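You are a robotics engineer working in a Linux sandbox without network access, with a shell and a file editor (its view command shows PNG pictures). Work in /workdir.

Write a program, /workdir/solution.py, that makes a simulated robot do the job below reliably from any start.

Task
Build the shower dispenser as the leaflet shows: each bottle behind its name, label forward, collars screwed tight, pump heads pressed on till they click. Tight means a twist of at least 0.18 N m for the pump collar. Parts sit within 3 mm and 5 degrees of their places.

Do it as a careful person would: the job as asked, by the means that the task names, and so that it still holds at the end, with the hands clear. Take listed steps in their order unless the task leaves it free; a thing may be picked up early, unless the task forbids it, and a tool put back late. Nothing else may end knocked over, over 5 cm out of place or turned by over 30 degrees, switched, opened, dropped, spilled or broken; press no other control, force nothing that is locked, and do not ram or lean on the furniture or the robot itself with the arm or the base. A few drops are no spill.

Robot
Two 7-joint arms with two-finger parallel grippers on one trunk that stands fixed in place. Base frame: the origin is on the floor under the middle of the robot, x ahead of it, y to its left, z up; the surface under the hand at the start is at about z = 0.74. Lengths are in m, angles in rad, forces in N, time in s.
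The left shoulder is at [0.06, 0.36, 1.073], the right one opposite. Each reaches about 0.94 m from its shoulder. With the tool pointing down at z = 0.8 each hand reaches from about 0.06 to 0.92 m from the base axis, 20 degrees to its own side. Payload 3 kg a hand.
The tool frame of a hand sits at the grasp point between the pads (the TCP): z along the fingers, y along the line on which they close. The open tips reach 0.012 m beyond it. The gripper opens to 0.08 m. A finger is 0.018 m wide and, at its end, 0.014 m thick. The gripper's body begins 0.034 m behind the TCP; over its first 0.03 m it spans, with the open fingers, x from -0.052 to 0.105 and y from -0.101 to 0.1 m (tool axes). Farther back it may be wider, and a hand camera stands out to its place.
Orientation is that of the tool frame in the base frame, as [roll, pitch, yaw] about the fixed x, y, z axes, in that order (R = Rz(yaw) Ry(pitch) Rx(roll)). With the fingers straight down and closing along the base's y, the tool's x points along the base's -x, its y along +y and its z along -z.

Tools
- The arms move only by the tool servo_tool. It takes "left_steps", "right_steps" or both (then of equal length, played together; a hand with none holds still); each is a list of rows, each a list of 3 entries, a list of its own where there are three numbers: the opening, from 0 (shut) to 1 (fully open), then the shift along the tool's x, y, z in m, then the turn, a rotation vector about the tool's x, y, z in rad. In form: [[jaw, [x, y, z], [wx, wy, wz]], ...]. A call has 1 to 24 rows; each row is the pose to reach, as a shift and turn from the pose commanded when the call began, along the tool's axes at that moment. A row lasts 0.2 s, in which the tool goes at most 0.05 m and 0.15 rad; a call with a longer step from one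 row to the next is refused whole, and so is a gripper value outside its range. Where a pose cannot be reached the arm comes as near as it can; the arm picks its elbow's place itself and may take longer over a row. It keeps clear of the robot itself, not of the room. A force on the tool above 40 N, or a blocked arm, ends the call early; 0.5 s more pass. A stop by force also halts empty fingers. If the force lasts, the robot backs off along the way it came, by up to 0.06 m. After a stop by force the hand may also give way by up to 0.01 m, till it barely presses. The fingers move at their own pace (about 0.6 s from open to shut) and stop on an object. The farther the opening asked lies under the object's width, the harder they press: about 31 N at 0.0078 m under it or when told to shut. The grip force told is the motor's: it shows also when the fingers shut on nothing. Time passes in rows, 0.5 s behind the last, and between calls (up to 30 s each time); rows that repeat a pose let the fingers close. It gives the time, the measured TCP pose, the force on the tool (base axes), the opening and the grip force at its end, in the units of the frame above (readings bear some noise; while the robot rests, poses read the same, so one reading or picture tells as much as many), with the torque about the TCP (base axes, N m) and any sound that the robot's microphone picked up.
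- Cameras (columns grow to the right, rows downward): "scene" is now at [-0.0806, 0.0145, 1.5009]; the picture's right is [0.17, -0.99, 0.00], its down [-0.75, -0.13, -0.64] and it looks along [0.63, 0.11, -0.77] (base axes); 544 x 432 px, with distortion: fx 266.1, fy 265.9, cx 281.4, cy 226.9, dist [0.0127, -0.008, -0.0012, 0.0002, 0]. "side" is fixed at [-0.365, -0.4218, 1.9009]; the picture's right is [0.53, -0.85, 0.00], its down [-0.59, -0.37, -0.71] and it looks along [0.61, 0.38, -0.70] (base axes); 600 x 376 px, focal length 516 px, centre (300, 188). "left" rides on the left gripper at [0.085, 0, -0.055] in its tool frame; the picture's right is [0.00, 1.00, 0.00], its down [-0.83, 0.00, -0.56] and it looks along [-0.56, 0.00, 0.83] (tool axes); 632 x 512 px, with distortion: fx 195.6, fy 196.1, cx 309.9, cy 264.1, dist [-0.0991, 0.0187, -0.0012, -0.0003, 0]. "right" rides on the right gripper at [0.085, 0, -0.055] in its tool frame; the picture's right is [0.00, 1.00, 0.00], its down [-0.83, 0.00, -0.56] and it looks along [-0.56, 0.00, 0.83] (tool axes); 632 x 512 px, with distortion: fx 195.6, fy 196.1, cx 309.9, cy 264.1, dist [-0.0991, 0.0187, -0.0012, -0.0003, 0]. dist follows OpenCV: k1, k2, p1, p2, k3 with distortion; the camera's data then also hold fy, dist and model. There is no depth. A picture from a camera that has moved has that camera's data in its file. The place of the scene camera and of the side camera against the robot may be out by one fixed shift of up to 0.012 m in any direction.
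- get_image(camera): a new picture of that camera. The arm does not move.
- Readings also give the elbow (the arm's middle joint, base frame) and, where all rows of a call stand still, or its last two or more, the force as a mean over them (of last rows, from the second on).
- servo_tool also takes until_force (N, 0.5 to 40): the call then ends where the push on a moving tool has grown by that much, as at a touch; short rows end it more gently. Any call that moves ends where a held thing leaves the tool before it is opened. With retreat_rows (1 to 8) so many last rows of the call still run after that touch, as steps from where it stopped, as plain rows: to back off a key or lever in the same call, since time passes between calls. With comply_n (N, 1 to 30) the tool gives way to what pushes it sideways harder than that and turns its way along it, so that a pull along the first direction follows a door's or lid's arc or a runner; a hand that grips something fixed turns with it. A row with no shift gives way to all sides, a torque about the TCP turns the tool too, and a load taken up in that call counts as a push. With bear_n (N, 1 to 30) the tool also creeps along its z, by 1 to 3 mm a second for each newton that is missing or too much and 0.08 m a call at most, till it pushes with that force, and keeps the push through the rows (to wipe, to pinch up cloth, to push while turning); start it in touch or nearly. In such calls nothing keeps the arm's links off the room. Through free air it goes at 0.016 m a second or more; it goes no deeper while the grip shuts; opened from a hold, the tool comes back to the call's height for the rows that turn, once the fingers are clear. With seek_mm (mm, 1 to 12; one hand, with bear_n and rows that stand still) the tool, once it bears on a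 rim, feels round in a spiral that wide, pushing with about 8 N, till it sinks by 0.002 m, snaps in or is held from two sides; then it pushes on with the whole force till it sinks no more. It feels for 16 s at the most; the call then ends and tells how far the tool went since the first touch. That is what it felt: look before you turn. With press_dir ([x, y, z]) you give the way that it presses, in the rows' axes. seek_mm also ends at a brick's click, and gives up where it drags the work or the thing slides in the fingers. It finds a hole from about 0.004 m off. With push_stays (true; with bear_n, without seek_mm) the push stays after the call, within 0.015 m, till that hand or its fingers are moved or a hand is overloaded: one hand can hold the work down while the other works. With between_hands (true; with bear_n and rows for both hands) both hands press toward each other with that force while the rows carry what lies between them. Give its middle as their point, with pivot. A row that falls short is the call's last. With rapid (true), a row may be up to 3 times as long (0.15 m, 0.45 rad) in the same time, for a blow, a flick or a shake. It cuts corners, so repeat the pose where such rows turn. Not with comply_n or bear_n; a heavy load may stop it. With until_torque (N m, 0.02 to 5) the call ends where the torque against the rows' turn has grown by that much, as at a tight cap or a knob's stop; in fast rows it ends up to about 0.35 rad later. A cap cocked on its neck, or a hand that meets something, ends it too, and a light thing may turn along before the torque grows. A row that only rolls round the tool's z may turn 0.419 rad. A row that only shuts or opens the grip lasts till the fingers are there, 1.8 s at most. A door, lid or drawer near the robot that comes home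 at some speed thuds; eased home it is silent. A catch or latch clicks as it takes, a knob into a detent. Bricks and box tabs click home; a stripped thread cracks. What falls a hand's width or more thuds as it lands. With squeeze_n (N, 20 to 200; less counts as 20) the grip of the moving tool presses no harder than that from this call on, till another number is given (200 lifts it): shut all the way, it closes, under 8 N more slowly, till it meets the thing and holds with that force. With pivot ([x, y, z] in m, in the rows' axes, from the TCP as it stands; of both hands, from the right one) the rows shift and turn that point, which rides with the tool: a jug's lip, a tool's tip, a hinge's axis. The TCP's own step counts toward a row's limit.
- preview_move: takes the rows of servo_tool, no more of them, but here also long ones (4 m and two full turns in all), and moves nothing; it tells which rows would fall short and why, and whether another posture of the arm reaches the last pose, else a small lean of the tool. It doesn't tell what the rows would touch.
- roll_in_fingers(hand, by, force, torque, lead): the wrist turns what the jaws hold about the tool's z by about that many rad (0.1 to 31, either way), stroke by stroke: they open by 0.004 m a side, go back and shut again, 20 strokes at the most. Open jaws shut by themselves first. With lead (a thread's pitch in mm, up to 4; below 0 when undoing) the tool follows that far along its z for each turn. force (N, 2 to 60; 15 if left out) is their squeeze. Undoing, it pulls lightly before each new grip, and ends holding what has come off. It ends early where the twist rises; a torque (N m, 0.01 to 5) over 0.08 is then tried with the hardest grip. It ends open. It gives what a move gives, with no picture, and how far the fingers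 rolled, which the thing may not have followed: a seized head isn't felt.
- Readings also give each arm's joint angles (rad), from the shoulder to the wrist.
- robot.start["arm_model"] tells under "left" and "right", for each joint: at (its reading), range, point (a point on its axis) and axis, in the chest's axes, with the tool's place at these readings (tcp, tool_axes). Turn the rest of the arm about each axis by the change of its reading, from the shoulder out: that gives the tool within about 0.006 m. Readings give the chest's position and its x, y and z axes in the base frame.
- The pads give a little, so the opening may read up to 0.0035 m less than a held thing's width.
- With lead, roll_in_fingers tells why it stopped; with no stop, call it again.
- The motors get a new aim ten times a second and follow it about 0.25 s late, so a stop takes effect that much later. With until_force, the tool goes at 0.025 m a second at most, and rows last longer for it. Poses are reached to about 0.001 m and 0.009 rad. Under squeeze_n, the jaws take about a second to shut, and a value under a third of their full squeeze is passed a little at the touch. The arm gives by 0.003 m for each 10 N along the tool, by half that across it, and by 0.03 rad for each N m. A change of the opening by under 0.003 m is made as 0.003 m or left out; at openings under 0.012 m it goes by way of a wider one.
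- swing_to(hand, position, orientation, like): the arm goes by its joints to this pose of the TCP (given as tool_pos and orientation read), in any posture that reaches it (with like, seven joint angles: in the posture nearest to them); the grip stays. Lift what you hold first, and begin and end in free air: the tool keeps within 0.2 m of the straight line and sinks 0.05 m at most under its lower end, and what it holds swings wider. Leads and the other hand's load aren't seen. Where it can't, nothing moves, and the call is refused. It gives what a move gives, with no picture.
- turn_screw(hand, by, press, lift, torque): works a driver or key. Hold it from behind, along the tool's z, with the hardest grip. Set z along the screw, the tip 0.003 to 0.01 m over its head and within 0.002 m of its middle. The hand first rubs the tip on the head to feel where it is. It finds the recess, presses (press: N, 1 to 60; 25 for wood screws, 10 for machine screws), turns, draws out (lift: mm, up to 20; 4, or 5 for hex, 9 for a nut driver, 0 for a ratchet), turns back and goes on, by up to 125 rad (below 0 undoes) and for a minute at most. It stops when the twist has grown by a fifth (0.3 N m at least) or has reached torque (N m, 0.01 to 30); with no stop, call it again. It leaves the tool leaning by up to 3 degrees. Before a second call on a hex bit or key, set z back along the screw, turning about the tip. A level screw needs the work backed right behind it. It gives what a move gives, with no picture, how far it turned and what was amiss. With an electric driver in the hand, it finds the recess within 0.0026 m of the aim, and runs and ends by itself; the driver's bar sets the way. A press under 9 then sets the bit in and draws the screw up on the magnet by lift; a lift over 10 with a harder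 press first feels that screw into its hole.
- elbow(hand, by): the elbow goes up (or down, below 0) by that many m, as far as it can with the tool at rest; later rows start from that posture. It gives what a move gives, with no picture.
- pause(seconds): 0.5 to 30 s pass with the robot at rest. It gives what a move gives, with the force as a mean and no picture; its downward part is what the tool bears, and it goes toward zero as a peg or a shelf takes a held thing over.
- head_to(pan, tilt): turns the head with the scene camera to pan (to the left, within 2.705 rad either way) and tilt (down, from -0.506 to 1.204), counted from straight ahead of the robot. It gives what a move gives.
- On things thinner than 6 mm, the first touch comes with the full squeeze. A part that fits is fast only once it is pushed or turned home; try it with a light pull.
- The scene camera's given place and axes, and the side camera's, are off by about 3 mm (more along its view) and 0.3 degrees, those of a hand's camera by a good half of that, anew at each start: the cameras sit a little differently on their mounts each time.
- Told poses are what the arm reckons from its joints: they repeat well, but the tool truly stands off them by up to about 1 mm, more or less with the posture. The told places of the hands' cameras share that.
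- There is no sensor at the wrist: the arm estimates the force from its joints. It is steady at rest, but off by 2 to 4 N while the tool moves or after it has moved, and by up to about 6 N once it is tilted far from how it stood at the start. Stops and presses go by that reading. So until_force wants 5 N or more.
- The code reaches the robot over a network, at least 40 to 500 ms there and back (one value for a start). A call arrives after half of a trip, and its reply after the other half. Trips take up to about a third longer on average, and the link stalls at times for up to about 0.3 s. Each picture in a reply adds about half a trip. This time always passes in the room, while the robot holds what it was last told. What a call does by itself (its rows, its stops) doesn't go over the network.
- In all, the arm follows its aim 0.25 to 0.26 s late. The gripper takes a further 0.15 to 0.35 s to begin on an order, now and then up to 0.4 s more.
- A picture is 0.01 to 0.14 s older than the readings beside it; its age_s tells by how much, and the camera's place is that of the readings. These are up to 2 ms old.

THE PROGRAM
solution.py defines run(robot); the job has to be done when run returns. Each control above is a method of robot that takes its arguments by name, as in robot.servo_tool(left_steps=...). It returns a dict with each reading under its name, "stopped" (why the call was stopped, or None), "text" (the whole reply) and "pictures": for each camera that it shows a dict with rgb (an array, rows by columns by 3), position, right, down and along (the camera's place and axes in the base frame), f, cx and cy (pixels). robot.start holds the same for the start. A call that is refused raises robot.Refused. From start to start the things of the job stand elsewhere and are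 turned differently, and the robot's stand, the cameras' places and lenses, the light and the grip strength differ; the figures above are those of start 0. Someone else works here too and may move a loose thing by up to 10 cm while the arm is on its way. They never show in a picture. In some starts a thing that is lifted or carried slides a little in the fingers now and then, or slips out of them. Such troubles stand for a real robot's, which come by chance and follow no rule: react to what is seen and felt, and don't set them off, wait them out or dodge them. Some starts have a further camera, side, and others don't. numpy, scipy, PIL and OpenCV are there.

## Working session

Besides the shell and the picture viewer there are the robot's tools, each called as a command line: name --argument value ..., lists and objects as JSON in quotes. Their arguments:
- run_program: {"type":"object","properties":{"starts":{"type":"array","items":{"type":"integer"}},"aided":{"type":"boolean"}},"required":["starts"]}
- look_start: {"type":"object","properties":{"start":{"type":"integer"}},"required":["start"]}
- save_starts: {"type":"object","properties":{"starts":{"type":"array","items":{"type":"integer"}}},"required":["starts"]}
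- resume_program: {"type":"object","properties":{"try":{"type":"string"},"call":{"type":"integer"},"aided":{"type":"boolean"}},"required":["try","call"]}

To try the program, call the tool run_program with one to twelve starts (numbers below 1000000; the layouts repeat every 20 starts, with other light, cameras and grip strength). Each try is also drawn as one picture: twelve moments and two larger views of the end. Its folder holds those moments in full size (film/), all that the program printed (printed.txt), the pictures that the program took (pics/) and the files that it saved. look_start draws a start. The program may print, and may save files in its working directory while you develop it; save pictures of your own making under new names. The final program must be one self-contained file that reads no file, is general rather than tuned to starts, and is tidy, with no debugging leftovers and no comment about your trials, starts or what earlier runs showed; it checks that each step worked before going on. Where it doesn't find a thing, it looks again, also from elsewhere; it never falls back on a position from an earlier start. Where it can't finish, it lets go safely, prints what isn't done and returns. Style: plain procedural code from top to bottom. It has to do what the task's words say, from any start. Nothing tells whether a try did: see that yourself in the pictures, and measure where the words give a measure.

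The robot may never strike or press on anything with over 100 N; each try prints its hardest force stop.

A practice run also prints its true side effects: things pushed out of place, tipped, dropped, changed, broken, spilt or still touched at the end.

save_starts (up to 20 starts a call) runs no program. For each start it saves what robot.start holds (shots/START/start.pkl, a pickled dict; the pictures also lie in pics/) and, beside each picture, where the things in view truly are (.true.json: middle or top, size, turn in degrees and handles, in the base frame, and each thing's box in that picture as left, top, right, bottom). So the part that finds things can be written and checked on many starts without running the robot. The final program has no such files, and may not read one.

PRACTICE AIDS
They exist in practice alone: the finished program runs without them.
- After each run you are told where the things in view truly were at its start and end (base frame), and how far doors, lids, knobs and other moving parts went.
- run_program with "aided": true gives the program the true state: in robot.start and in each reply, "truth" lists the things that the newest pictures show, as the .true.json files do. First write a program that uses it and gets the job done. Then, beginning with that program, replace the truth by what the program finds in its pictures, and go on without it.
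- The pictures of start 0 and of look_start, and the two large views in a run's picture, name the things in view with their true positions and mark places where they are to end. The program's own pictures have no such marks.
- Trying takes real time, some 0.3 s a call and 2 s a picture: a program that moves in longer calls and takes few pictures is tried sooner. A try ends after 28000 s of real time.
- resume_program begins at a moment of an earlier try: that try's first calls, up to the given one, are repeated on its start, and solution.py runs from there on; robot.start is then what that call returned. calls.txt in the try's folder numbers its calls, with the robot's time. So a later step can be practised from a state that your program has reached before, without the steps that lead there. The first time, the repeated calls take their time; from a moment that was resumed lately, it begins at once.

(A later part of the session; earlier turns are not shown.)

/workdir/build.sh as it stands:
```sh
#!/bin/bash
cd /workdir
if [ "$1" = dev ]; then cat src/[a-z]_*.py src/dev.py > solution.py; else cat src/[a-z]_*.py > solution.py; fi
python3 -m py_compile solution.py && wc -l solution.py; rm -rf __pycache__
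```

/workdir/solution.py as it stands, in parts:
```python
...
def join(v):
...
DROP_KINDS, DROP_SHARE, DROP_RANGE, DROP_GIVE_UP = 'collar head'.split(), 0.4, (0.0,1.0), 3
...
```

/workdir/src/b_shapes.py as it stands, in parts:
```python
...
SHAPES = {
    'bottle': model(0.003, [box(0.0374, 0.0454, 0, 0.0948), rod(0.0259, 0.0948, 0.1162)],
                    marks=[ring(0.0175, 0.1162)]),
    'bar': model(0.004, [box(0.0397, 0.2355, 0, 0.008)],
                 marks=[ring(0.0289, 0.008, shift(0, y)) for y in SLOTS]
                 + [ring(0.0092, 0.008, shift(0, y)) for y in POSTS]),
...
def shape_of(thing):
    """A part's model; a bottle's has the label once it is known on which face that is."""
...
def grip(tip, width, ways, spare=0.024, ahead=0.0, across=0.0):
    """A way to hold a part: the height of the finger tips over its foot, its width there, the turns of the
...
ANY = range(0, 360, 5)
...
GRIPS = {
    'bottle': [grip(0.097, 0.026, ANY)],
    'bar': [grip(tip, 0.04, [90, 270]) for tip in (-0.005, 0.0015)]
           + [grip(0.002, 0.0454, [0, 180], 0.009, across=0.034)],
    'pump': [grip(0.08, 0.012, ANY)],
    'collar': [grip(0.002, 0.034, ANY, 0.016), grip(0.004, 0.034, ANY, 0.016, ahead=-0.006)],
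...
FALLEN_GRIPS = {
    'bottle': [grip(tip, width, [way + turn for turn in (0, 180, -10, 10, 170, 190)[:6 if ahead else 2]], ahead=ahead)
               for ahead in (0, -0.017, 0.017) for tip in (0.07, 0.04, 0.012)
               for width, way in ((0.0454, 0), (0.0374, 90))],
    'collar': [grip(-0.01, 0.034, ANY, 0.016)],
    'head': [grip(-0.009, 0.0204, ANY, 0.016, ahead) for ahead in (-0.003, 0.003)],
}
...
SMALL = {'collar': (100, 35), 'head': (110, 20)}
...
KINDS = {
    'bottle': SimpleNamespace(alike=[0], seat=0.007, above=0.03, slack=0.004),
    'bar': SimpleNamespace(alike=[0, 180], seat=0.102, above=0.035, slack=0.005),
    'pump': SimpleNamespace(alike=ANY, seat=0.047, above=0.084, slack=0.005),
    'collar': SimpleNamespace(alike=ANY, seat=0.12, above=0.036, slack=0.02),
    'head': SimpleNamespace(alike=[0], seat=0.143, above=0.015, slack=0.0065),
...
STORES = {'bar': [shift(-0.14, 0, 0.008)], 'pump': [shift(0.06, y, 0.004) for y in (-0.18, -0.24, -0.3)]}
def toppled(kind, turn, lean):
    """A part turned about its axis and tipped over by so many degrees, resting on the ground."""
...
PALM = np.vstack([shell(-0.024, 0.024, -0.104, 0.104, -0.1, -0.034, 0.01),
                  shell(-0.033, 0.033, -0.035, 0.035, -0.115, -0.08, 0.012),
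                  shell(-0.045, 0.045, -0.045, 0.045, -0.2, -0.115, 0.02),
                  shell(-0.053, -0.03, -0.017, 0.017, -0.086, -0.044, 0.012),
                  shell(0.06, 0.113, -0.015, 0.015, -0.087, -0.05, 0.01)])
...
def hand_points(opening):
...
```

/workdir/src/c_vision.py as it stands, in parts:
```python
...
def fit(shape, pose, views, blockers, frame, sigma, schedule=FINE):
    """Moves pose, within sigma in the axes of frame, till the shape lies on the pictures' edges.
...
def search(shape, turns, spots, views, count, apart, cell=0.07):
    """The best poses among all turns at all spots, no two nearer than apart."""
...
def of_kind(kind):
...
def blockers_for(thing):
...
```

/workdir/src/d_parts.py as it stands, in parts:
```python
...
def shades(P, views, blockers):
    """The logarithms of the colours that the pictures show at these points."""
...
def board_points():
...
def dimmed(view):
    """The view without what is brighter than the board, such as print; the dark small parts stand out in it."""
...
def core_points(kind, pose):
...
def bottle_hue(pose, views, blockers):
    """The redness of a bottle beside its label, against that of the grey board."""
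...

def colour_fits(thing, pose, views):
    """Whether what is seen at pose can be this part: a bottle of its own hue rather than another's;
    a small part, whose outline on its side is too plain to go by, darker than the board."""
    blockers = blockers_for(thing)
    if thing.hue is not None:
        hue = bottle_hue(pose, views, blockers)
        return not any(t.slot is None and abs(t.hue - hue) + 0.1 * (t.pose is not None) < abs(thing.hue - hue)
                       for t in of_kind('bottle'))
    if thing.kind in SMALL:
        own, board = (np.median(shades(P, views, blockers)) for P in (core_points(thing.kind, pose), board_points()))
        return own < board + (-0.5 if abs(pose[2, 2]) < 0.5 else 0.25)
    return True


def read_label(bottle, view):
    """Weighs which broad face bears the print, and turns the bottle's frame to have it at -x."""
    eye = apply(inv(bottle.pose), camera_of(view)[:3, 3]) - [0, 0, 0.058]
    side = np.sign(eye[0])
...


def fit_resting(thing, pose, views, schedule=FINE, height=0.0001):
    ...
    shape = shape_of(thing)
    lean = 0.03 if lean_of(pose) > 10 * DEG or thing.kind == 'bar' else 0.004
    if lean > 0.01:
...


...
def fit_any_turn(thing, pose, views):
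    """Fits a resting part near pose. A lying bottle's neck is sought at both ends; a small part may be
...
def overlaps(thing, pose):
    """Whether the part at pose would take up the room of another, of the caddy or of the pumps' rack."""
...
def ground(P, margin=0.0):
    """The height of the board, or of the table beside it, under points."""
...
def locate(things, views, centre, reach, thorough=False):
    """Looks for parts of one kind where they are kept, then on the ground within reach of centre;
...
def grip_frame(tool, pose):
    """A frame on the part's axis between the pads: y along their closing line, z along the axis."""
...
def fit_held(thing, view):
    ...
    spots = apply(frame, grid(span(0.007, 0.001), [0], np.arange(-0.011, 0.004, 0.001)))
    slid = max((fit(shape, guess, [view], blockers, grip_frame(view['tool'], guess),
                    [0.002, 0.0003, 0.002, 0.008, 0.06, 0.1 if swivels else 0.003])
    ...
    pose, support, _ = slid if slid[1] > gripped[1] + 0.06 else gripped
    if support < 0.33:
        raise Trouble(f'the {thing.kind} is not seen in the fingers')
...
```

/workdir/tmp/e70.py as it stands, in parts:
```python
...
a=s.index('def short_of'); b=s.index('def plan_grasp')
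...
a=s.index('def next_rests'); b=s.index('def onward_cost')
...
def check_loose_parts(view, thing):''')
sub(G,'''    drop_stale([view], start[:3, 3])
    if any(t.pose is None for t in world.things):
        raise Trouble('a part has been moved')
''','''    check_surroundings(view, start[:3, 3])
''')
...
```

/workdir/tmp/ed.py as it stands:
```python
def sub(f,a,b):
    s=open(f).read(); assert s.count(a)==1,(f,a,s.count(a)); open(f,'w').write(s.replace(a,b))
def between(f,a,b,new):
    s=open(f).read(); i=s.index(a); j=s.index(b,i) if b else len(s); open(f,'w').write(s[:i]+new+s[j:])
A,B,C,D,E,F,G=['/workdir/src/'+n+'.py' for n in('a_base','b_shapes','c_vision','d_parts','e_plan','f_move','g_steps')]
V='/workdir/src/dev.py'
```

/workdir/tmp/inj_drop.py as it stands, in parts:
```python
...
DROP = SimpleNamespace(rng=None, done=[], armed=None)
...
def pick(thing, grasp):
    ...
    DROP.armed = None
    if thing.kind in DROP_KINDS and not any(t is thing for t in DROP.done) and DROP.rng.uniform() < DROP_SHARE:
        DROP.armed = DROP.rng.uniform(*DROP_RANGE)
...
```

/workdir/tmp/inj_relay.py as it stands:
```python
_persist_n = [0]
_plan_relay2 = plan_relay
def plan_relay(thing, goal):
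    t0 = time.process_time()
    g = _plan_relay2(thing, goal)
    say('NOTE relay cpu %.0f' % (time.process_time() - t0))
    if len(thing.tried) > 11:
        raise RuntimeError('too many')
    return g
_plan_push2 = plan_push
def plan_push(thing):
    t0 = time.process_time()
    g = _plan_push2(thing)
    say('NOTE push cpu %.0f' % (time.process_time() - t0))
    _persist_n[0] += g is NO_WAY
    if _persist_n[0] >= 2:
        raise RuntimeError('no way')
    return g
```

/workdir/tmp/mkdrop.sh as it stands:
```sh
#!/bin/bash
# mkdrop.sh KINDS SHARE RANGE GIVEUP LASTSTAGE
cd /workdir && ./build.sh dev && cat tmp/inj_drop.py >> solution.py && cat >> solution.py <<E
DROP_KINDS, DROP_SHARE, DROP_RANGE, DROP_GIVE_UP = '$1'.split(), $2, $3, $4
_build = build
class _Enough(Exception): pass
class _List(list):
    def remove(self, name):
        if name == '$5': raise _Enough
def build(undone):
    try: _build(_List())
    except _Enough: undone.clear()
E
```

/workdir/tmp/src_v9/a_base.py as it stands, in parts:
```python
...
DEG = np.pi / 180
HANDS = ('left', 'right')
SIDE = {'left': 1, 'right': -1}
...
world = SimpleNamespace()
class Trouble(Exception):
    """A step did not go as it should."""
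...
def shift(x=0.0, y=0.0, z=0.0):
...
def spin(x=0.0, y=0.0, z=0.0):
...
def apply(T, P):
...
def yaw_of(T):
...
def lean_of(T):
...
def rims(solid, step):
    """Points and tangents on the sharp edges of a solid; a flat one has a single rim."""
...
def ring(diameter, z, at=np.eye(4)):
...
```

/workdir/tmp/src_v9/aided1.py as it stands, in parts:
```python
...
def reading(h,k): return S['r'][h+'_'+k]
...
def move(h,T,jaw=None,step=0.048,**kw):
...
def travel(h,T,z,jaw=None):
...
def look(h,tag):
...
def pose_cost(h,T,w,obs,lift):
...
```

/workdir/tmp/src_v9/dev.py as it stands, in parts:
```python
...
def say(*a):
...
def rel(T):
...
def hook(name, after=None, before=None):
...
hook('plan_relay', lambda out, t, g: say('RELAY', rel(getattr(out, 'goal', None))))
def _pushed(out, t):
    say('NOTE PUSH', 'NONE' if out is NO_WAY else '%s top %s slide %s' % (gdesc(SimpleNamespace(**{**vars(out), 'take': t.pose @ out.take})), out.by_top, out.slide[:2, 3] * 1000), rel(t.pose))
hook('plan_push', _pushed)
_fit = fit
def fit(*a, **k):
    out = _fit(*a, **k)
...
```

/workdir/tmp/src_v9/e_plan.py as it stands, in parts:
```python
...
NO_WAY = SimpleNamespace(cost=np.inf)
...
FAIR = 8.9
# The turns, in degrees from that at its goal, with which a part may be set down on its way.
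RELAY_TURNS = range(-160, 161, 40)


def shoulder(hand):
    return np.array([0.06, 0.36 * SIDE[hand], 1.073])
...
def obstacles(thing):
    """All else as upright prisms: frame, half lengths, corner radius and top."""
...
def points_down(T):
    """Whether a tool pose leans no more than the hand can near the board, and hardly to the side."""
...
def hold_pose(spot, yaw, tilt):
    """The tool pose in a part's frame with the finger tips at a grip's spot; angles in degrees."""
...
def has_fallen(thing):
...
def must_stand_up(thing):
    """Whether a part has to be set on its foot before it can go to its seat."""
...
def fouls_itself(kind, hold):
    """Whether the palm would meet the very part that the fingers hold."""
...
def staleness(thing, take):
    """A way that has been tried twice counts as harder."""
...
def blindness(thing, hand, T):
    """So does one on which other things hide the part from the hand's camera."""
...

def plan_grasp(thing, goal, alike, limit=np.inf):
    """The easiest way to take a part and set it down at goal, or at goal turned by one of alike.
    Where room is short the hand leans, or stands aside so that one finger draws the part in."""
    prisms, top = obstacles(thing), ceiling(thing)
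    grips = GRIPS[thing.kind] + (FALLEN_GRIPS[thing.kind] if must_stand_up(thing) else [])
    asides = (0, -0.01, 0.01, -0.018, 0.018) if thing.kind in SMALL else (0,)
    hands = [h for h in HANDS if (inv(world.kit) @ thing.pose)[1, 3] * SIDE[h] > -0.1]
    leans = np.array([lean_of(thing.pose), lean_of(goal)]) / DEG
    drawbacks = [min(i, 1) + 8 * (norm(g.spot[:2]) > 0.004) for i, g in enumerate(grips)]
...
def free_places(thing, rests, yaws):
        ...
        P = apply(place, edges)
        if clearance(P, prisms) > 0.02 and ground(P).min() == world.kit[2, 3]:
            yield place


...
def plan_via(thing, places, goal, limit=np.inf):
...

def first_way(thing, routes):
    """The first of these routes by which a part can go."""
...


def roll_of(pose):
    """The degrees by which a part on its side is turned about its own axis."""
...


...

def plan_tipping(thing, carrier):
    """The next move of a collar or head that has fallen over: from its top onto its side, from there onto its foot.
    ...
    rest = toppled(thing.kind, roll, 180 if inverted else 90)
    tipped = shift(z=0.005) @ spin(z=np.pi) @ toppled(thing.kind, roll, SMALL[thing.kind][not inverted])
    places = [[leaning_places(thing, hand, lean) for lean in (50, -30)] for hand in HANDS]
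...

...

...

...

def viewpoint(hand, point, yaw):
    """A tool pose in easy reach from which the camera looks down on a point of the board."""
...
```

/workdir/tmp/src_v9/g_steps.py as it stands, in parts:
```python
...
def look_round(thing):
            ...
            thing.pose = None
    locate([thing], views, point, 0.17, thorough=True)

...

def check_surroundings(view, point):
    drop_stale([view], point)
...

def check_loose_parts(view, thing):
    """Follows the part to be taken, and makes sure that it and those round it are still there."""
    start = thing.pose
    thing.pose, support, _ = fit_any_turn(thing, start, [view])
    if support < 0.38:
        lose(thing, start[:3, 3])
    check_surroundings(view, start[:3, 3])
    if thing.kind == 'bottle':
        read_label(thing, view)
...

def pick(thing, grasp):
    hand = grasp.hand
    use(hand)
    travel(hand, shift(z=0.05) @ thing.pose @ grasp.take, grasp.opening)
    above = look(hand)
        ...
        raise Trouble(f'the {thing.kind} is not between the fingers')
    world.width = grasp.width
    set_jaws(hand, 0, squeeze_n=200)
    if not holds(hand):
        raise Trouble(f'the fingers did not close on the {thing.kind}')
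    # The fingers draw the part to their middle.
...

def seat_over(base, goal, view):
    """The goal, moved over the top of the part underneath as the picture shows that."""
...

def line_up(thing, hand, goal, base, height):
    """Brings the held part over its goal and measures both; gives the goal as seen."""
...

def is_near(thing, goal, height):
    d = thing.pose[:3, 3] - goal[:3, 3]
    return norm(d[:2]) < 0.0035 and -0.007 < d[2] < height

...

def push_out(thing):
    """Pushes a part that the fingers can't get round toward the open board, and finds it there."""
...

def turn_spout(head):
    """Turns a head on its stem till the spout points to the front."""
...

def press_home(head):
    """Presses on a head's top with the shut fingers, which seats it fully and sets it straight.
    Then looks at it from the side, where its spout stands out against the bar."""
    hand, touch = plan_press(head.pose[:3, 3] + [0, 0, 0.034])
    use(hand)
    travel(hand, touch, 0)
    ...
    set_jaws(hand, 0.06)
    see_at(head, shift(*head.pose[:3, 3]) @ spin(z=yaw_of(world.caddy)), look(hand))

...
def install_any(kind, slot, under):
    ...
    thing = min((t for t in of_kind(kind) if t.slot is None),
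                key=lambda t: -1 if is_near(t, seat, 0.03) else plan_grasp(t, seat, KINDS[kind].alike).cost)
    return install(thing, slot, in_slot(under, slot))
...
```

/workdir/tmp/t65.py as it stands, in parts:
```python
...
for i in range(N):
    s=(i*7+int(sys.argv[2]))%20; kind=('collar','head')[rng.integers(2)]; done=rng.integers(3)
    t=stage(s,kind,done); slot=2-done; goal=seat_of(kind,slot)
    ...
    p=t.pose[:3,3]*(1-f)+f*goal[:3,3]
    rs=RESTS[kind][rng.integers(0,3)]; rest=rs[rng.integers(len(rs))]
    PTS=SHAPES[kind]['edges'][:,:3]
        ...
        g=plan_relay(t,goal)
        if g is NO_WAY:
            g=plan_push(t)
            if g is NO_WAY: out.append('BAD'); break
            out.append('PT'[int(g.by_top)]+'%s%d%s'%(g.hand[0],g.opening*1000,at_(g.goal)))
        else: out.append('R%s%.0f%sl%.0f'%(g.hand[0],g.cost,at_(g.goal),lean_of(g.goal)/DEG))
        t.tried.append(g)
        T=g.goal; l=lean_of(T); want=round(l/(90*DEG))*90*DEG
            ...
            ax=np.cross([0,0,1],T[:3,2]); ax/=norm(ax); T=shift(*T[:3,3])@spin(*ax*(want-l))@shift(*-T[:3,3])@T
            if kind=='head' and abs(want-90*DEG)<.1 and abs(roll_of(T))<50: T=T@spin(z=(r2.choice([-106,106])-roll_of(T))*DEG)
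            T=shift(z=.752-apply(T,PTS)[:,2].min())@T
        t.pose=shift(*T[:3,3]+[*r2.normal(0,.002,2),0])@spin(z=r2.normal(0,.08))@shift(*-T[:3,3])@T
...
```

```bash
cd /workdir/tmp && python3 - <<'E'
from ed import *
# ---- vision
sub(D,"lean = 0.03 if lean_of(pose) > 10 * DEG or thing.kind == 'bar' else 0.004","lean = 0.03 if abs(pose[2, 2]) < np.cos(10 * DEG) or thing.kind == 'bar' else 0.004")
between(D,"def colour_fits(","def read_label",'''def colour_fits(thing, pose, views):
    """Whether what is seen at pose can be this part: a bottle of its own hue rather than another's;
    a small part not light and, on its side, where its outline is too plain to go by, darker than all round it."""
    blockers = blockers_for(thing)
    if thing.hue is not None:
        hue = bottle_hue(pose, views, blockers)
        return not any(t.slot is None and abs(t.hue - hue) + 0.1 * (t.pose is not None) < abs(thing.hue - hue)
                       for t in of_kind('bottle'))
    if thing.kind in SMALL:
        core = core_points(thing.kind, pose)
        around = core.mean(0) + rims(ring(0.07, 0), 0.005)[:, :3]
        own, board, near = (np.median(shades(P, views, blockers)) for P in (core, board_points(), around))
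        return own < (min(board, near) - 0.4 if abs(pose[2, 2]) < 0.5 else max(board, near) + 0.2)
    return True


''')
between(D,"    slid = max((fit(shape, guess","    if support < 0.33:",'''    slid = [fit(shape, guess, [view], blockers, grip_frame(view['tool'], guess),
                [0.002, 0.0003, 0.002, 0.008, 0.06, 0.1 if swivels else 0.003])
            for guess in [thing.pose] + search(shape, about_grip, spots, [view], 3, 0.002)]

    def evidence(result):
        tipped = np.clip(lean_of(inv(thing.pose) @ result[0]) - 2 * DEG, 0, 0.1)
        return result[1] + 0.06 * (result is gripped) - 1.5 * tipped

    pose, support, _ = max(gripped, *slid, key=evidence)
''')
# ---- planning
sub(E,'''def plan_grasp(thing, goal, alike, limit=np.inf):''','''def hands_for(thing):
    """The hands that can get to a part without crossing over to the other's side."""
    return [hand for hand in HANDS if (inv(world.kit) @ thing.pose)[1, 3] * SIDE[hand] > -0.1]


def plan_grasp(thing, goal, alike, limit=np.inf):''')
sub(E,'''    asides = (0, -0.01, 0.01, -0.018, 0.018) if thing.kind in SMALL else (0,)
    hands = [h for h in HANDS if (inv(world.kit) @ thing.pose)[1, 3] * SIDE[h] > -0.1]
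''','''    hands, asides = hands_for(thing), ASIDES if thing.kind in SMALL else (0,)
''')
sub(E,'''RELAY_TURNS = range(-160, 161, 40)
''','''RELAY_TURNS = range(-160, 161, 40)
# How far a hand may stand to the side of a small part, so that one finger draws it in.
ASIDES = (0, -0.01, 0.01, -0.018, 0.018)
''')
sub(E,"Where room is short the hand leans, or stands aside so that one finger draws the part in.","Where room is short the hand leans or stands aside.")
sub(E,"ground(P).min() == world.kit[2, 3]","ground(P, -0.02 * (thing.kind in SMALL)).min() == world.kit[2, 3]")
between(E,"def first_way(","def roll_of(","")
between(E,"def plan_tipping(","def viewpoint(",'''def pinches(thing, stance):
    """The ways to get the fingers round a small part at all, however it rests over its stance on the ground:
    best across where it is narrow, if need be by its edge alone."""
    prisms, ways = obstacles(thing), []
    P = apply(thing.pose, SHAPES[thing.kind]['edges'][:, :3])
    tip = 0.007 if thing.kind == 'collar' and np.ptp(P[:, 2]) > 0.025 else 0.003
    for yaw, ahead in product(range(0, 360, 15), (0, -0.008, 0.008)):
        frame = stance @ spin(z=yaw * DEG)
        x, y, _ = apply(inv(frame), P).T
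        y = y[np.abs(x - ahead) < 0.012]
        for hand, tilt, aside in product(hands_for(thing), range(-50, 51, 10), ASIDES):
            opening = np.ptp(y) + 0.012 + 2 * abs(aside)
            T = frame @ hold_pose((ahead, 0, tip), 0, tilt) @ shift(y=y.min() + np.ptp(y) / 2 + aside)
            cost = pose_cost(hand, T, hand_points(opening), prisms, 0.17) if opening <= 0.08 else np.inf
            if np.isfinite(cost):
                take = inv(thing.pose) @ T
                cost += 300 * (np.ptp(y) + abs(ahead)) + 200 * abs(aside) + abs(tilt) / 14
                cost += staleness(thing, take) + blindness(thing, hand, T)
                ways.append(SimpleNamespace(cost=cost, hand=hand, take=take, width=None, opening=opening, across=0))
    ways.sort(key=lambda way: way.cost)
    return [way for way in ways[:40] if way.cost < ways[0].cost + 3]


def plan_rough_move(thing):
    """The next move of a collar or head that has fallen over or stands in a corner. It is tipped from its top
    onto its side, and from there onto its foot. That takes all the lean that a hand has, so it may first have
    to be carried to where there is room, or at least nearer."""
    lean = 90 * round(lean_of(thing.pose) / (90 * DEG))
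    roll = roll_of(thing.pose) if lean == 90 else 0
    pairs = [[leaning_places(thing, hand, way) for way in (50, -30)] for hand in HANDS]
    if lean:
        tipped = shift(z=0.005) @ spin(z=np.pi) @ toppled(thing.kind, roll, SMALL[thing.kind][lean == 90])
        grasp = plan_via(thing, [place @ tipped for pair in pairs for place in sum(pair, [])], None)
        if grasp is not NO_WAY:
            return grasp
    stance = thing.pose @ inv(toppled(thing.kind, roll, lean))
    stance = shift(*stance[:3, 3]) @ spin(z=yaw_of(stance))
    roomy = [place for pair in pairs if min(map(len, pair)) > 1 for place in pair[0]]
    others = sorted(free_places(thing, [np.eye(4)], np.array(RELAY_TURNS) * DEG),
                    key=lambda place: min((norm((place - best)[:2, 3]) for best in roomy), default=0))
    ways, prisms = pinches(thing, stance), obstacles(thing)
    for place, way in product(roomy + others, ways):
        way.goal = place @ inv(stance) @ thing.pose
        if (all(norm((way.goal - earlier.goal)[:2, 3]) > 0.025 for earlier in thing.tried[-3:])
                and pose_cost(way.hand, way.goal @ way.take, hand_points(way.opening), prisms, 0.17) < FAIR):
            return way
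    return NO_WAY


def plan_relay(thing, goal):
    """A move to a free place from which a part can be taken on to goal; or, for a long one that has fallen
    over, to where it lies better."""
    if (thing.kind in SMALL and has_fallen(thing)) or plan_grasp(thing, thing.pose, [0]) is NO_WAY:
        return NO_WAY
    yaws = yaw_of(goal) + np.array(RELAY_TURNS) * DEG
    if thing.kind in STORES:
        standing = [world.kit @ store for store in STORES[thing.kind] if not overlaps(thing, world.kit @ store)]
    else:
        standing = list(islice(free_places(thing, [np.eye(4)], [0] if thing.kind == 'collar' else yaws), 90))
    lying = []
    if has_fallen(thing) and thing.kind != 'bar':
        rest = toppled(thing.kind, roll_of(thing.pose), 82.5 if thing.kind == 'pump' else 90)
        lying = [place for place in free_places(thing, [rest], yaws)
                 if all(np.abs(place - earlier.goal).max() > 0.06 for earlier in thing.tried)]
    for route in (standing, goal, FAIR), (lying, goal, FAIR), (standing, goal), (lying, goal), (lying, None):
        grasp = plan_via(thing, *route)
        if grasp is not NO_WAY:
            break
    return grasp


''')
# ---- steps
sub(G,"    locate([thing], views, point, 0.17, thorough=True)","    locate([thing], list(map(dimmed, views)) if thing.kind in SMALL else views, point, 0.17, thorough=True)")
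between(G,"def check_surroundings(","def check_loose_parts","")
sub(G,'''    thing.pose, support, _ = fit_any_turn(thing, start, [view])
''','''    is_dark = thing.kind in SMALL and has_fallen(thing)
    thing.pose, support, _ = fit_any_turn(thing, start, [dimmed(view) if is_dark else view])
''')
sub(G,'''    check_surroundings(view, start[:3, 3])
''','''    drop_stale([view], start[:3, 3])
    if any(t.pose is None for t in world.things):
        raise Trouble('a part has been moved')
''')
sub(G,'''    world.width = grasp.width
    set_jaws(hand, 0, squeeze_n=200)
''','''    set_jaws(hand, 0, squeeze_n=200)
    world.width = grasp.width or max(0.012, reading(hand, 'opening'))
''')
between(G,"def push_out(","def turn_spout(",'''def move_roughly(thing):
    """Sets a small part down on the open board, where it may tip or roll, and finds it there."""
    grasp = plan_rough_move(thing) if thing.kind in SMALL else NO_WAY
    if grasp is NO_WAY:
        lose(thing, thing.pose[:3, 3])
        raise Trouble(f'there is no way to take the {thing.kind}')
    pick(thing, grasp)
    down = grasp.goal @ inv(world.in_hand)
    travel(grasp.hand, shift(z=0.02) @ down)
    move(grasp.hand, down, until_force=8)
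    let_go(grasp.hand)
    lose(thing, grasp.goal[:3, 3])
    find_missing()


def bring(thing, slot, base):
    """Takes a part to its seat, or to a place from which it can be taken there."""
    thing.seat = seat_of(thing.kind, slot)
    grasp = NO_WAY if must_stand_up(thing) else plan_grasp(thing, thing.seat, KINDS[thing.kind].alike)
    world.relayed = grasp is NO_WAY
    if world.relayed:
        grasp, base = plan_relay(thing, thing.seat), None
    if grasp is NO_WAY:
        move_roughly(thing)
        return
    pick(thing, grasp)
    goal = lower(thing, grasp.hand, grasp.goal, base)
    let_go(grasp.hand)
    see_at(thing, goal, look(grasp.hand))


def install(thing, slot, base=None):
    """One try at putting a part in its place; tells whether it sits there."""
    def sits():
        seat = seat_of(thing.kind, slot)
        return is_near(thing, seat, 0.002) and faces(thing, seat)

    def is_on_stem():
        return is_near(thing, seat_of('head', slot), 0.012, 0.009)

    if thing.kind == 'head':
        if not is_on_stem():
            bring(thing, slot, base)
        elif not faces(thing, world.caddy):
            turn_spout(thing)
        if is_on_stem():
            press_home(thing, base)
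    elif not sits():
        bring(thing, slot, base)
    if sits():
        thing.slot = slot
    return thing.slot is not None


''')
sub(G,'''def pick(thing, grasp):
    hand = grasp.hand
''','''def pick(thing, grasp):
    hand = grasp.hand
    thing.tried.append(grasp)
''')
sub(G,'''def is_near(thing, goal, height):
    d = thing.pose[:3, 3] - goal[:3, 3]
    return norm(d[:2]) < 0.0035 and''','''def is_near(thing, goal, height, aside=0.0035):
    d = thing.pose[:3, 3] - goal[:3, 3]
    return norm(d[:2]) < aside and''')
sub(G,"def press_home(head):","def press_home(head, pump):")
sub(G,'''    hand, touch = plan_press(head.pose[:3, 3] + [0, 0, 0.034])
''','''    foot = np.r_[top_of(pump)[:2, 3], head.pose[2, 3]]
    hand, touch = plan_press(foot + [0, 0, 0.034])
''')
sub(G,"see_at(head, shift(*head.pose[:3, 3]) @ spin","see_at(head, shift(*foot) @ spin")
between(G,"def seat_over(","def line_up(",'''def top_of(thing):
    return thing.pose @ shift(z=SHAPES[thing.kind]['edges'][:, 2].max())


def seat_over(base, goal, view):
    """The goal, moved over the top of the part underneath as the picture shows that."""
    pose, support, _ = fit(shape_of(base), base.pose, [view], blockers_for(base), top_of(base),
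                           [0.001, 0.001, 0.0001, 0.006, 0.006, 0.01])
    if support > 0.3:
        base.pose = pose
    return shift(*(top_of(base) - goal)[:2, 3]) @ goal


''')
sub(G,"key=lambda t: -1 if is_near(t, seat, 0.03) else","key=lambda t: -1 if is_near(t, seat, 0.03, 0.01) else")
sub(E,"tipped = shift(z=0.005) @","tipped = shift(z=0.003) @")
between(V,"def _pushed(","_fit = fit\n","hook('plan_rough_move', lambda out, t: say('NOTE ROUGH', rel(t.pose), 'roll %.0f' % roll_of(t.pose), '->', 'NONE' if out is NO_WAY else (rel(out.goal), out.hand, round(out.cost), out.width, 'lean %.0f' % (180 - lean_of(t.pose @ out.take) / DEG))))\n")
between('t65.py',"        if g is NO_WAY:\n            g=plan_push","        t.tried.append",'''        if g is NO_WAY:
            g=plan_rough_move(t)
            if g is NO_WAY: out.append('BAD'); break
            out.append('PT'[bool(g.width)]+'%s%.0f%s'%(g.hand[0],g.cost,at_(g.goal)))
        else: out.append('R%s%.0f%sl%.0f'%(g.hand[0],g.cost,at_(g.goal),lean_of(g.goal)/DEG))
''')
sub('t65.py',"            if kind=='head' and abs(want-90*DEG)<.1 and abs(roll_of(T))<50: T=T@spin(z=(r2.choice([-106,106])-roll_of(T))*DEG)\n","")
sub('t65.py',"kind=('collar','head')[rng.integers(2)]","kind=('collar','head','head')[rng.integers(3)]")
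sub('t65.py',"RESTS[kind][rng.integers(0,3)]","RESTS[kind][min(2,rng.integers(0,4))]")
s=open('inj_relay.py').read().replace('plan_push','plan_rough_move').replace('> 11','> 13'); open('inj_relay.py','w').write(s)
E
cd .. && ./build.sh dev && cd tmp && (timeout 560 python3 t65.py 40 1 > o1.txt 2>&1 &  timeout 560 python3 t65.py 40 2 > o2.txt 2>&1; wait); cat o1.txt o2.txt
```

```text
1998 solution.py
0 1 head 1 (-133 -189) lean 90 Pr9(-100 142) Pl7(-24 250) Pl6(-69 250) Pl6(-114 250) Pl7(-24 300) Pl6(-24 250) Pl7(-69 250) Pl7(-114 250) Pl7(-24 300) Pl7(-24 250) BAD loop 178s
1 8 collar 1 (-64 -242) lean 90 Tr8(-151 -196) r1 41s
2 15 head 0 (-130 -159) lean 180 Pr8(-105 150) Pl6(-60 300) Tl5(66 300) Pl6(-114 300) Tl13(72 300) l1 107s
3 2 collar 2 (-48 -331) lean 180 Tr6(-151 -93) Tr4(-149 -96) r2t5 129s
0 2 head 0 (-65 -142) lean 180 Tr7(-149 -92) Pl7(-112 306) Tl13(-108 101) l1 65s
2 16 collar 0 (-74 -121) lean 90 Tr4(-149 -96) l2t5 39s
3 3 head 1 (-144 -199) lean 180 Tr7(-149 -192) Pr6(-152 -259) Tr14(-148 -153) r2 76s
5 17 head 0 (-48 -127) lean 180 Tr11(-151 -142) Pr8(-100 208) Pl5(-114 253) Tl13(72 300) l1 67s
6 4 head 1 (-42 -213) lean 180 Tr7(-149 -242) Pr6(-148 -159) Tr14(-108 -151) r2t5 65s
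7 11 collar 0 (-45 -134) lean 90 Pr18(-56 194) Tl4(-56 250) l1 72s
9 5 collar 1 (-60 -214) lean 180 Pr13(-150 150) Tl7(-143 300) Tl4(-11 300) l1 168s
```

```bash
cd /workdir/tmp && python3 - <<'E'
from ed import *
sub(G,'''    thing.seat = seat_of(thing.kind, slot)
    grasp = NO_WAY if must''','''    thing.seat = seat_of(thing.kind, slot)
    if thing.kind == 'bottle' and not has_fallen(thing):
        make_sure_of_label(thing)
    grasp = NO_WAY if must''')
E
cat > t76.py <<'E'
from t63 import *
t=stage(1,'head',1)
for roll in (-105,-70,-35,0,35):
    t.pose=world.kit@shift(-.06,.25)@spin(z=0)@toppled('head',roll,90)
    tipped=world.kit@shift(-.06,.25,.003)@toppled('head',roll,20)
    print('roll',roll)
    for i,g in enumerate(GRIPS['head']+FALLEN_GRIPS['head']):
        ok=[]
        for way in g.ways:
            for tilt in range(-180,180,5):
                h=hold_pose(g.spot,way,tilt); a,b=t.pose@h,tipped@h
                if points_down(a) and points_down(b) and abs(a[2,1])<.05:
                    z=[apply(T,hand_points(.036))[:,2]-.752 for T in (a,b)]
                    if min(z[0].min(),z[1].min())>.0008 and min(z[0][:len(PALM)].min(),z[1][:len(PALM)].min())>.004: ok.append((way,tilt,'F'*fouls_itself('head',hold_pose(g.spot,g.ways[0],tilt)),'f'*fouls_itself('head',h),round(blindness(t,'left',a))))
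        print('  ',i,g.spot,ok)
E
python3 t76.py
```

```text
roll -105
   0 (0.0, 0.0, 0.002) []
   1 (0.0, 0.0, 0.002) []
   2 (-0.005, 0.0, 0.005) []
   3 (-0.003, 0.0, -0.009) []
   4 (0.003, 0.0, -0.009) []
roll -70
   0 (0.0, 0.0, 0.002) []
   1 (0.0, 0.0, 0.002) []
   2 (-0.005, 0.0, 0.005) []
   3 (-0.003, 0.0, -0.009) []
   4 (0.003, 0.0, -0.009) []
roll -35
   0 (0.0, 0.0, 0.002) []
   1 (0.0, 0.0, 0.002) []
   2 (-0.005, 0.0, 0.005) []
   3 (-0.003, 0.0, -0.009) []
   4 (0.003, 0.0, -0.009) []
roll 0
   0 (0.0, 0.0, 0.002) []
   1 (0.0, 0.0, 0.002) []
   2 (-0.005, 0.0, 0.005) [(0, -50, '', '', 0), (0, -45, '', '', 0), (0, -40, '', '', 0)]
   3 (-0.003, 0.0, -0.009) []
   4 (0.003, 0.0, -0.009) []
roll 35
   0 (0.0, 0.0, 0.002) []
   1 (0.0, 0.0, 0.002) []
   2 (-0.005, 0.0, 0.005) []
   3 (-0.003, 0.0, -0.009) []
   4 (0.003, 0.0, -0.009) []
```

```bash
cd /workdir/tmp && python3 - <<'E'
from ed import *
sub(E,"tipped = shift(z=0.003) @","tipped = shift(z=0.008) @")
sub(B,"grip(-0.009, 0.0204, ANY, 0.016, ahead) for ahead in (-0.003, 0.003)","grip(-0.01, 0.0204, ANY, 0.016, ahead) for ahead in (-0.0035, 0.0035)")
E
sed -i 's/shift(-.06,.25,.003)/shift(-.06,.25,.008)/' t76.py; python3 t76.py | sed "s/'', '', //g"
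```

```text
roll -105
   0 (0.0, 0.0, 0.002) []
   1 (0.0, 0.0, 0.002) []
   2 (-0.005, 0.0, 0.005) []
   3 (-0.0035, 0.0, -0.01) [(105, -50, 0), (105, -45, 0), (105, -40, 0)]
   4 (0.0035, 0.0, -0.01) [(285, 60, 0), (285, 65, 0), (285, 70, 0)]
roll -70
   0 (0.0, 0.0, 0.002) []
   1 (0.0, 0.0, 0.002) []
   2 (-0.005, 0.0, 0.005) []
   3 (-0.0035, 0.0, -0.01) [(70, -50, 0), (70, -45, 0), (70, -40, 0)]
   4 (0.0035, 0.0, -0.01) [(250, 60, 0), (250, 65, 0), (250, 70, 0)]
roll -35
   0 (0.0, 0.0, 0.002) []
   1 (0.0, 0.0, 0.002) []
   2 (-0.005, 0.0, 0.005) []
   3 (-0.0035, 0.0, -0.01) [(35, -50, 0), (35, -45, 0), (35, -40, 0)]
   4 (0.0035, 0.0, -0.01) [(215, 60, 0), (215, 65, 0), (215, 70, 0)]
roll 0
   0 (0.0, 0.0, 0.002) [(180, 75, 0)]
   1 (0.0, 0.0, 0.002) [(180, 75, 0)]
   2 (-0.005, 0.0, 0.005) [(0, -55, 0), (0, -50, 0), (0, -45, 0), (0, -40, 0)]
   3 (-0.0035, 0.0, -0.01) [(0, -50, 0), (0, -45, 0), (0, -40, 0)]
   4 (0.0035, 0.0, -0.01) [(180, 60, 0), (180, 65, 0), (180, 70, 0)]
roll 35
   0 (0.0, 0.0, 0.002) []
   1 (0.0, 0.0, 0.002) []
   2 (-0.005, 0.0, 0.005) []
   3 (-0.0035, 0.0, -0.01) [(325, -50, 0), (325, -45, 0), (325, -40, 0)]
   4 (0.0035, 0.0, -0.01) [(145, 60, 0), (145, 65, 0), (145, 70, 0)]
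```

```bash
cd /workdir/tmp && (timeout 570 python3 t65.py 40 1 > o1.txt 2>&1 &  timeout 570 python3 t65.py 40 3 > o2.txt 2>&1; wait); cat o1.txt o2.txt
```

```text
0 1 head 1 (-133 -189) lean 90 Pr9(-100 142) Pl7(-24 250) Tl5(72 250) l3 37s
1 8 collar 1 (-64 -242) lean 90 Tr8(-151 -196) r1 42s
2 15 head 0 (-130 -159) lean 180 Pr8(-105 150) Pl6(-60 300) Tl5(66 300) Tl9(-102 249) l3 84s
3 2 collar 2 (-48 -331) lean 180 Tr6(-149 -93) Tr4(-149 -96) r2t5 111s
4 9 head 0 (-38 -157) lean 90 Pr11(35 308) Tl21(77 153) l3 22s
5 16 head 1 (-53 -80) lean 0 Pl18(-105 300) l1 22s
6 3 head 1 (-21 -166) lean 0 Pr10(-150 -250) r2 15s
8 17 head 1 (-90 -11) lean 90 Tl9(-102 249) l2 25s
9 4 head 1 (-43 -281) lean 180 Pr6(-150 -250) Tr6(-113 -103) Pr6(-148 -159) Tr6(-63 -300) r2t5 117s
10 11 head 0 (-104 -98) lean 90 Pl8(-69 250) Tl5(72 250) l2 82s
1 10 head 1 (-105 -270) lean 180 Tr10(-149 -142) Tr9(-151 -147) r4t5 23s
3 4 head 1 (-83 -254) lean 90 Pr5(-152 -259) Tr6(-108 -151) r4t5 32s
4 11 collar 0 (-51 -199) lean 90 Tr11(-149 -96) l2t5 39s
5 18 head 2 (-148 -295) lean 90 Tr6(-148 -253) r2 11s
6 5 collar 2 (-18 -245) lean 90 Tr8(-149 -96) r1 42s
7 12 head 0 (-109 -247) lean 90 Pr11(-114 150) Tl8(-12 300) l2 28s
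8 19 collar 2 (-27 -319) lean 90 Pr15(-151 107) Tl4(-151 -96) r1 57s
9 6 head 1 (-100 -8) lean 90 Pl11(-24 300) Tl5(72 300) l2 67s
10 13 head 2 (-113 -304) lean 90 Pr6(-148 -159) Tr6(-63 -201) r3 35s
11 0 head 1 (-122 -149) lean 90 Pr8(-100 108) Pl6(-24 250) Tl6(-152 -147) r2 60s
12 7 collar 1 (-100 -263) lean 90 Tr11(-149 -96) r1 44s
14 1 collar 2 (-29 -275) lean 90 Tr6(-149 -96) r1 39s
15 8 head 0 (-57 -6) lean 90 Pl12(-96 253) Pl6(-114 303) Tl5(72 300) l2 57s
```

```bash
cd /workdir && python3 - <<'E'
import sys; sys.path.insert(0,'tmp')
from ed import *
sub('tmp/inj_drop.py',"""    if thing.kind in DROP_KINDS and not any(t is thing for t in DROP.done) and""","""    if world.relayed: DROP.done += [thing] * 9
    if thing.kind in DROP_KINDS and sum(t is thing for t in DROP.done) < (3 if thing.kind == 'head' else 1) and thing.pose[2, 3] < 0.85 and""")
E
bash tmp/mkdrop.sh "head" 0.9 "(0.05,0.45)" 3 none && cat tmp/inj_relay.py >> solution.py && python3 -m py_compile solution.py; rm -rf __pycache__; cat > tmp/chk.py <<'E'
import ast,glob,builtins,symtable,re
src=''.join(open(f).read() for f in sorted(glob.glob('/workdir/src/[a-z]_*.py')))
top=symtable.symtable(src,'s','exec'); G={s.get_name() for s in top.get_symbols() if s.is_assigned() or s.is_imported() or s.is_namespace()}; used=set()
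def walk(t):
    free={s.get_name() for c in t.get_children() for s in allsyms(c) if s.is_free()}
    for s in t.get_symbols():
        n=s.get_name()
        if s.is_referenced() and (s.is_global() or t is top):
            used.add(n)
            if n not in G and not hasattr(builtins,n): print('undefined',n,t.get_name())
        if t is not top and s.is_local() and not s.is_referenced() and n not in free and n not in('_','.0'): print('unused local',n,t.get_name())
    for c in t.get_children(): walk(c)
def allsyms(t): return list(t.get_symbols())+[s for c in t.get_children() for s in allsyms(c)]
walk(top); print('unused globals',G-used); print('long',[l[:40] for l in src.splitlines() if len(l)>120])
E
python3 tmp/chk.py
```

```text
2000 solution.py
unused local T placed
unused local t rims
unused local step flanks
unused local c flanks
unused local opening hand_solids
unused local step shell
unused local kind of_kind
unused local P shades
unused local blockers shades
unused local over resting_spots
unused local depths resting_spots
unused local kind resting_guesses
unused local views resting_guesses
unused local height fit_seated
unused local thing hands_for
unused local poses leaning_places
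unused local tipped plan_rough_move
unused local hand plan_rough_move
unused local yaw viewpoint
unused local above viewpoint
unused local hand overview
unused globals {'run'}
long []
```

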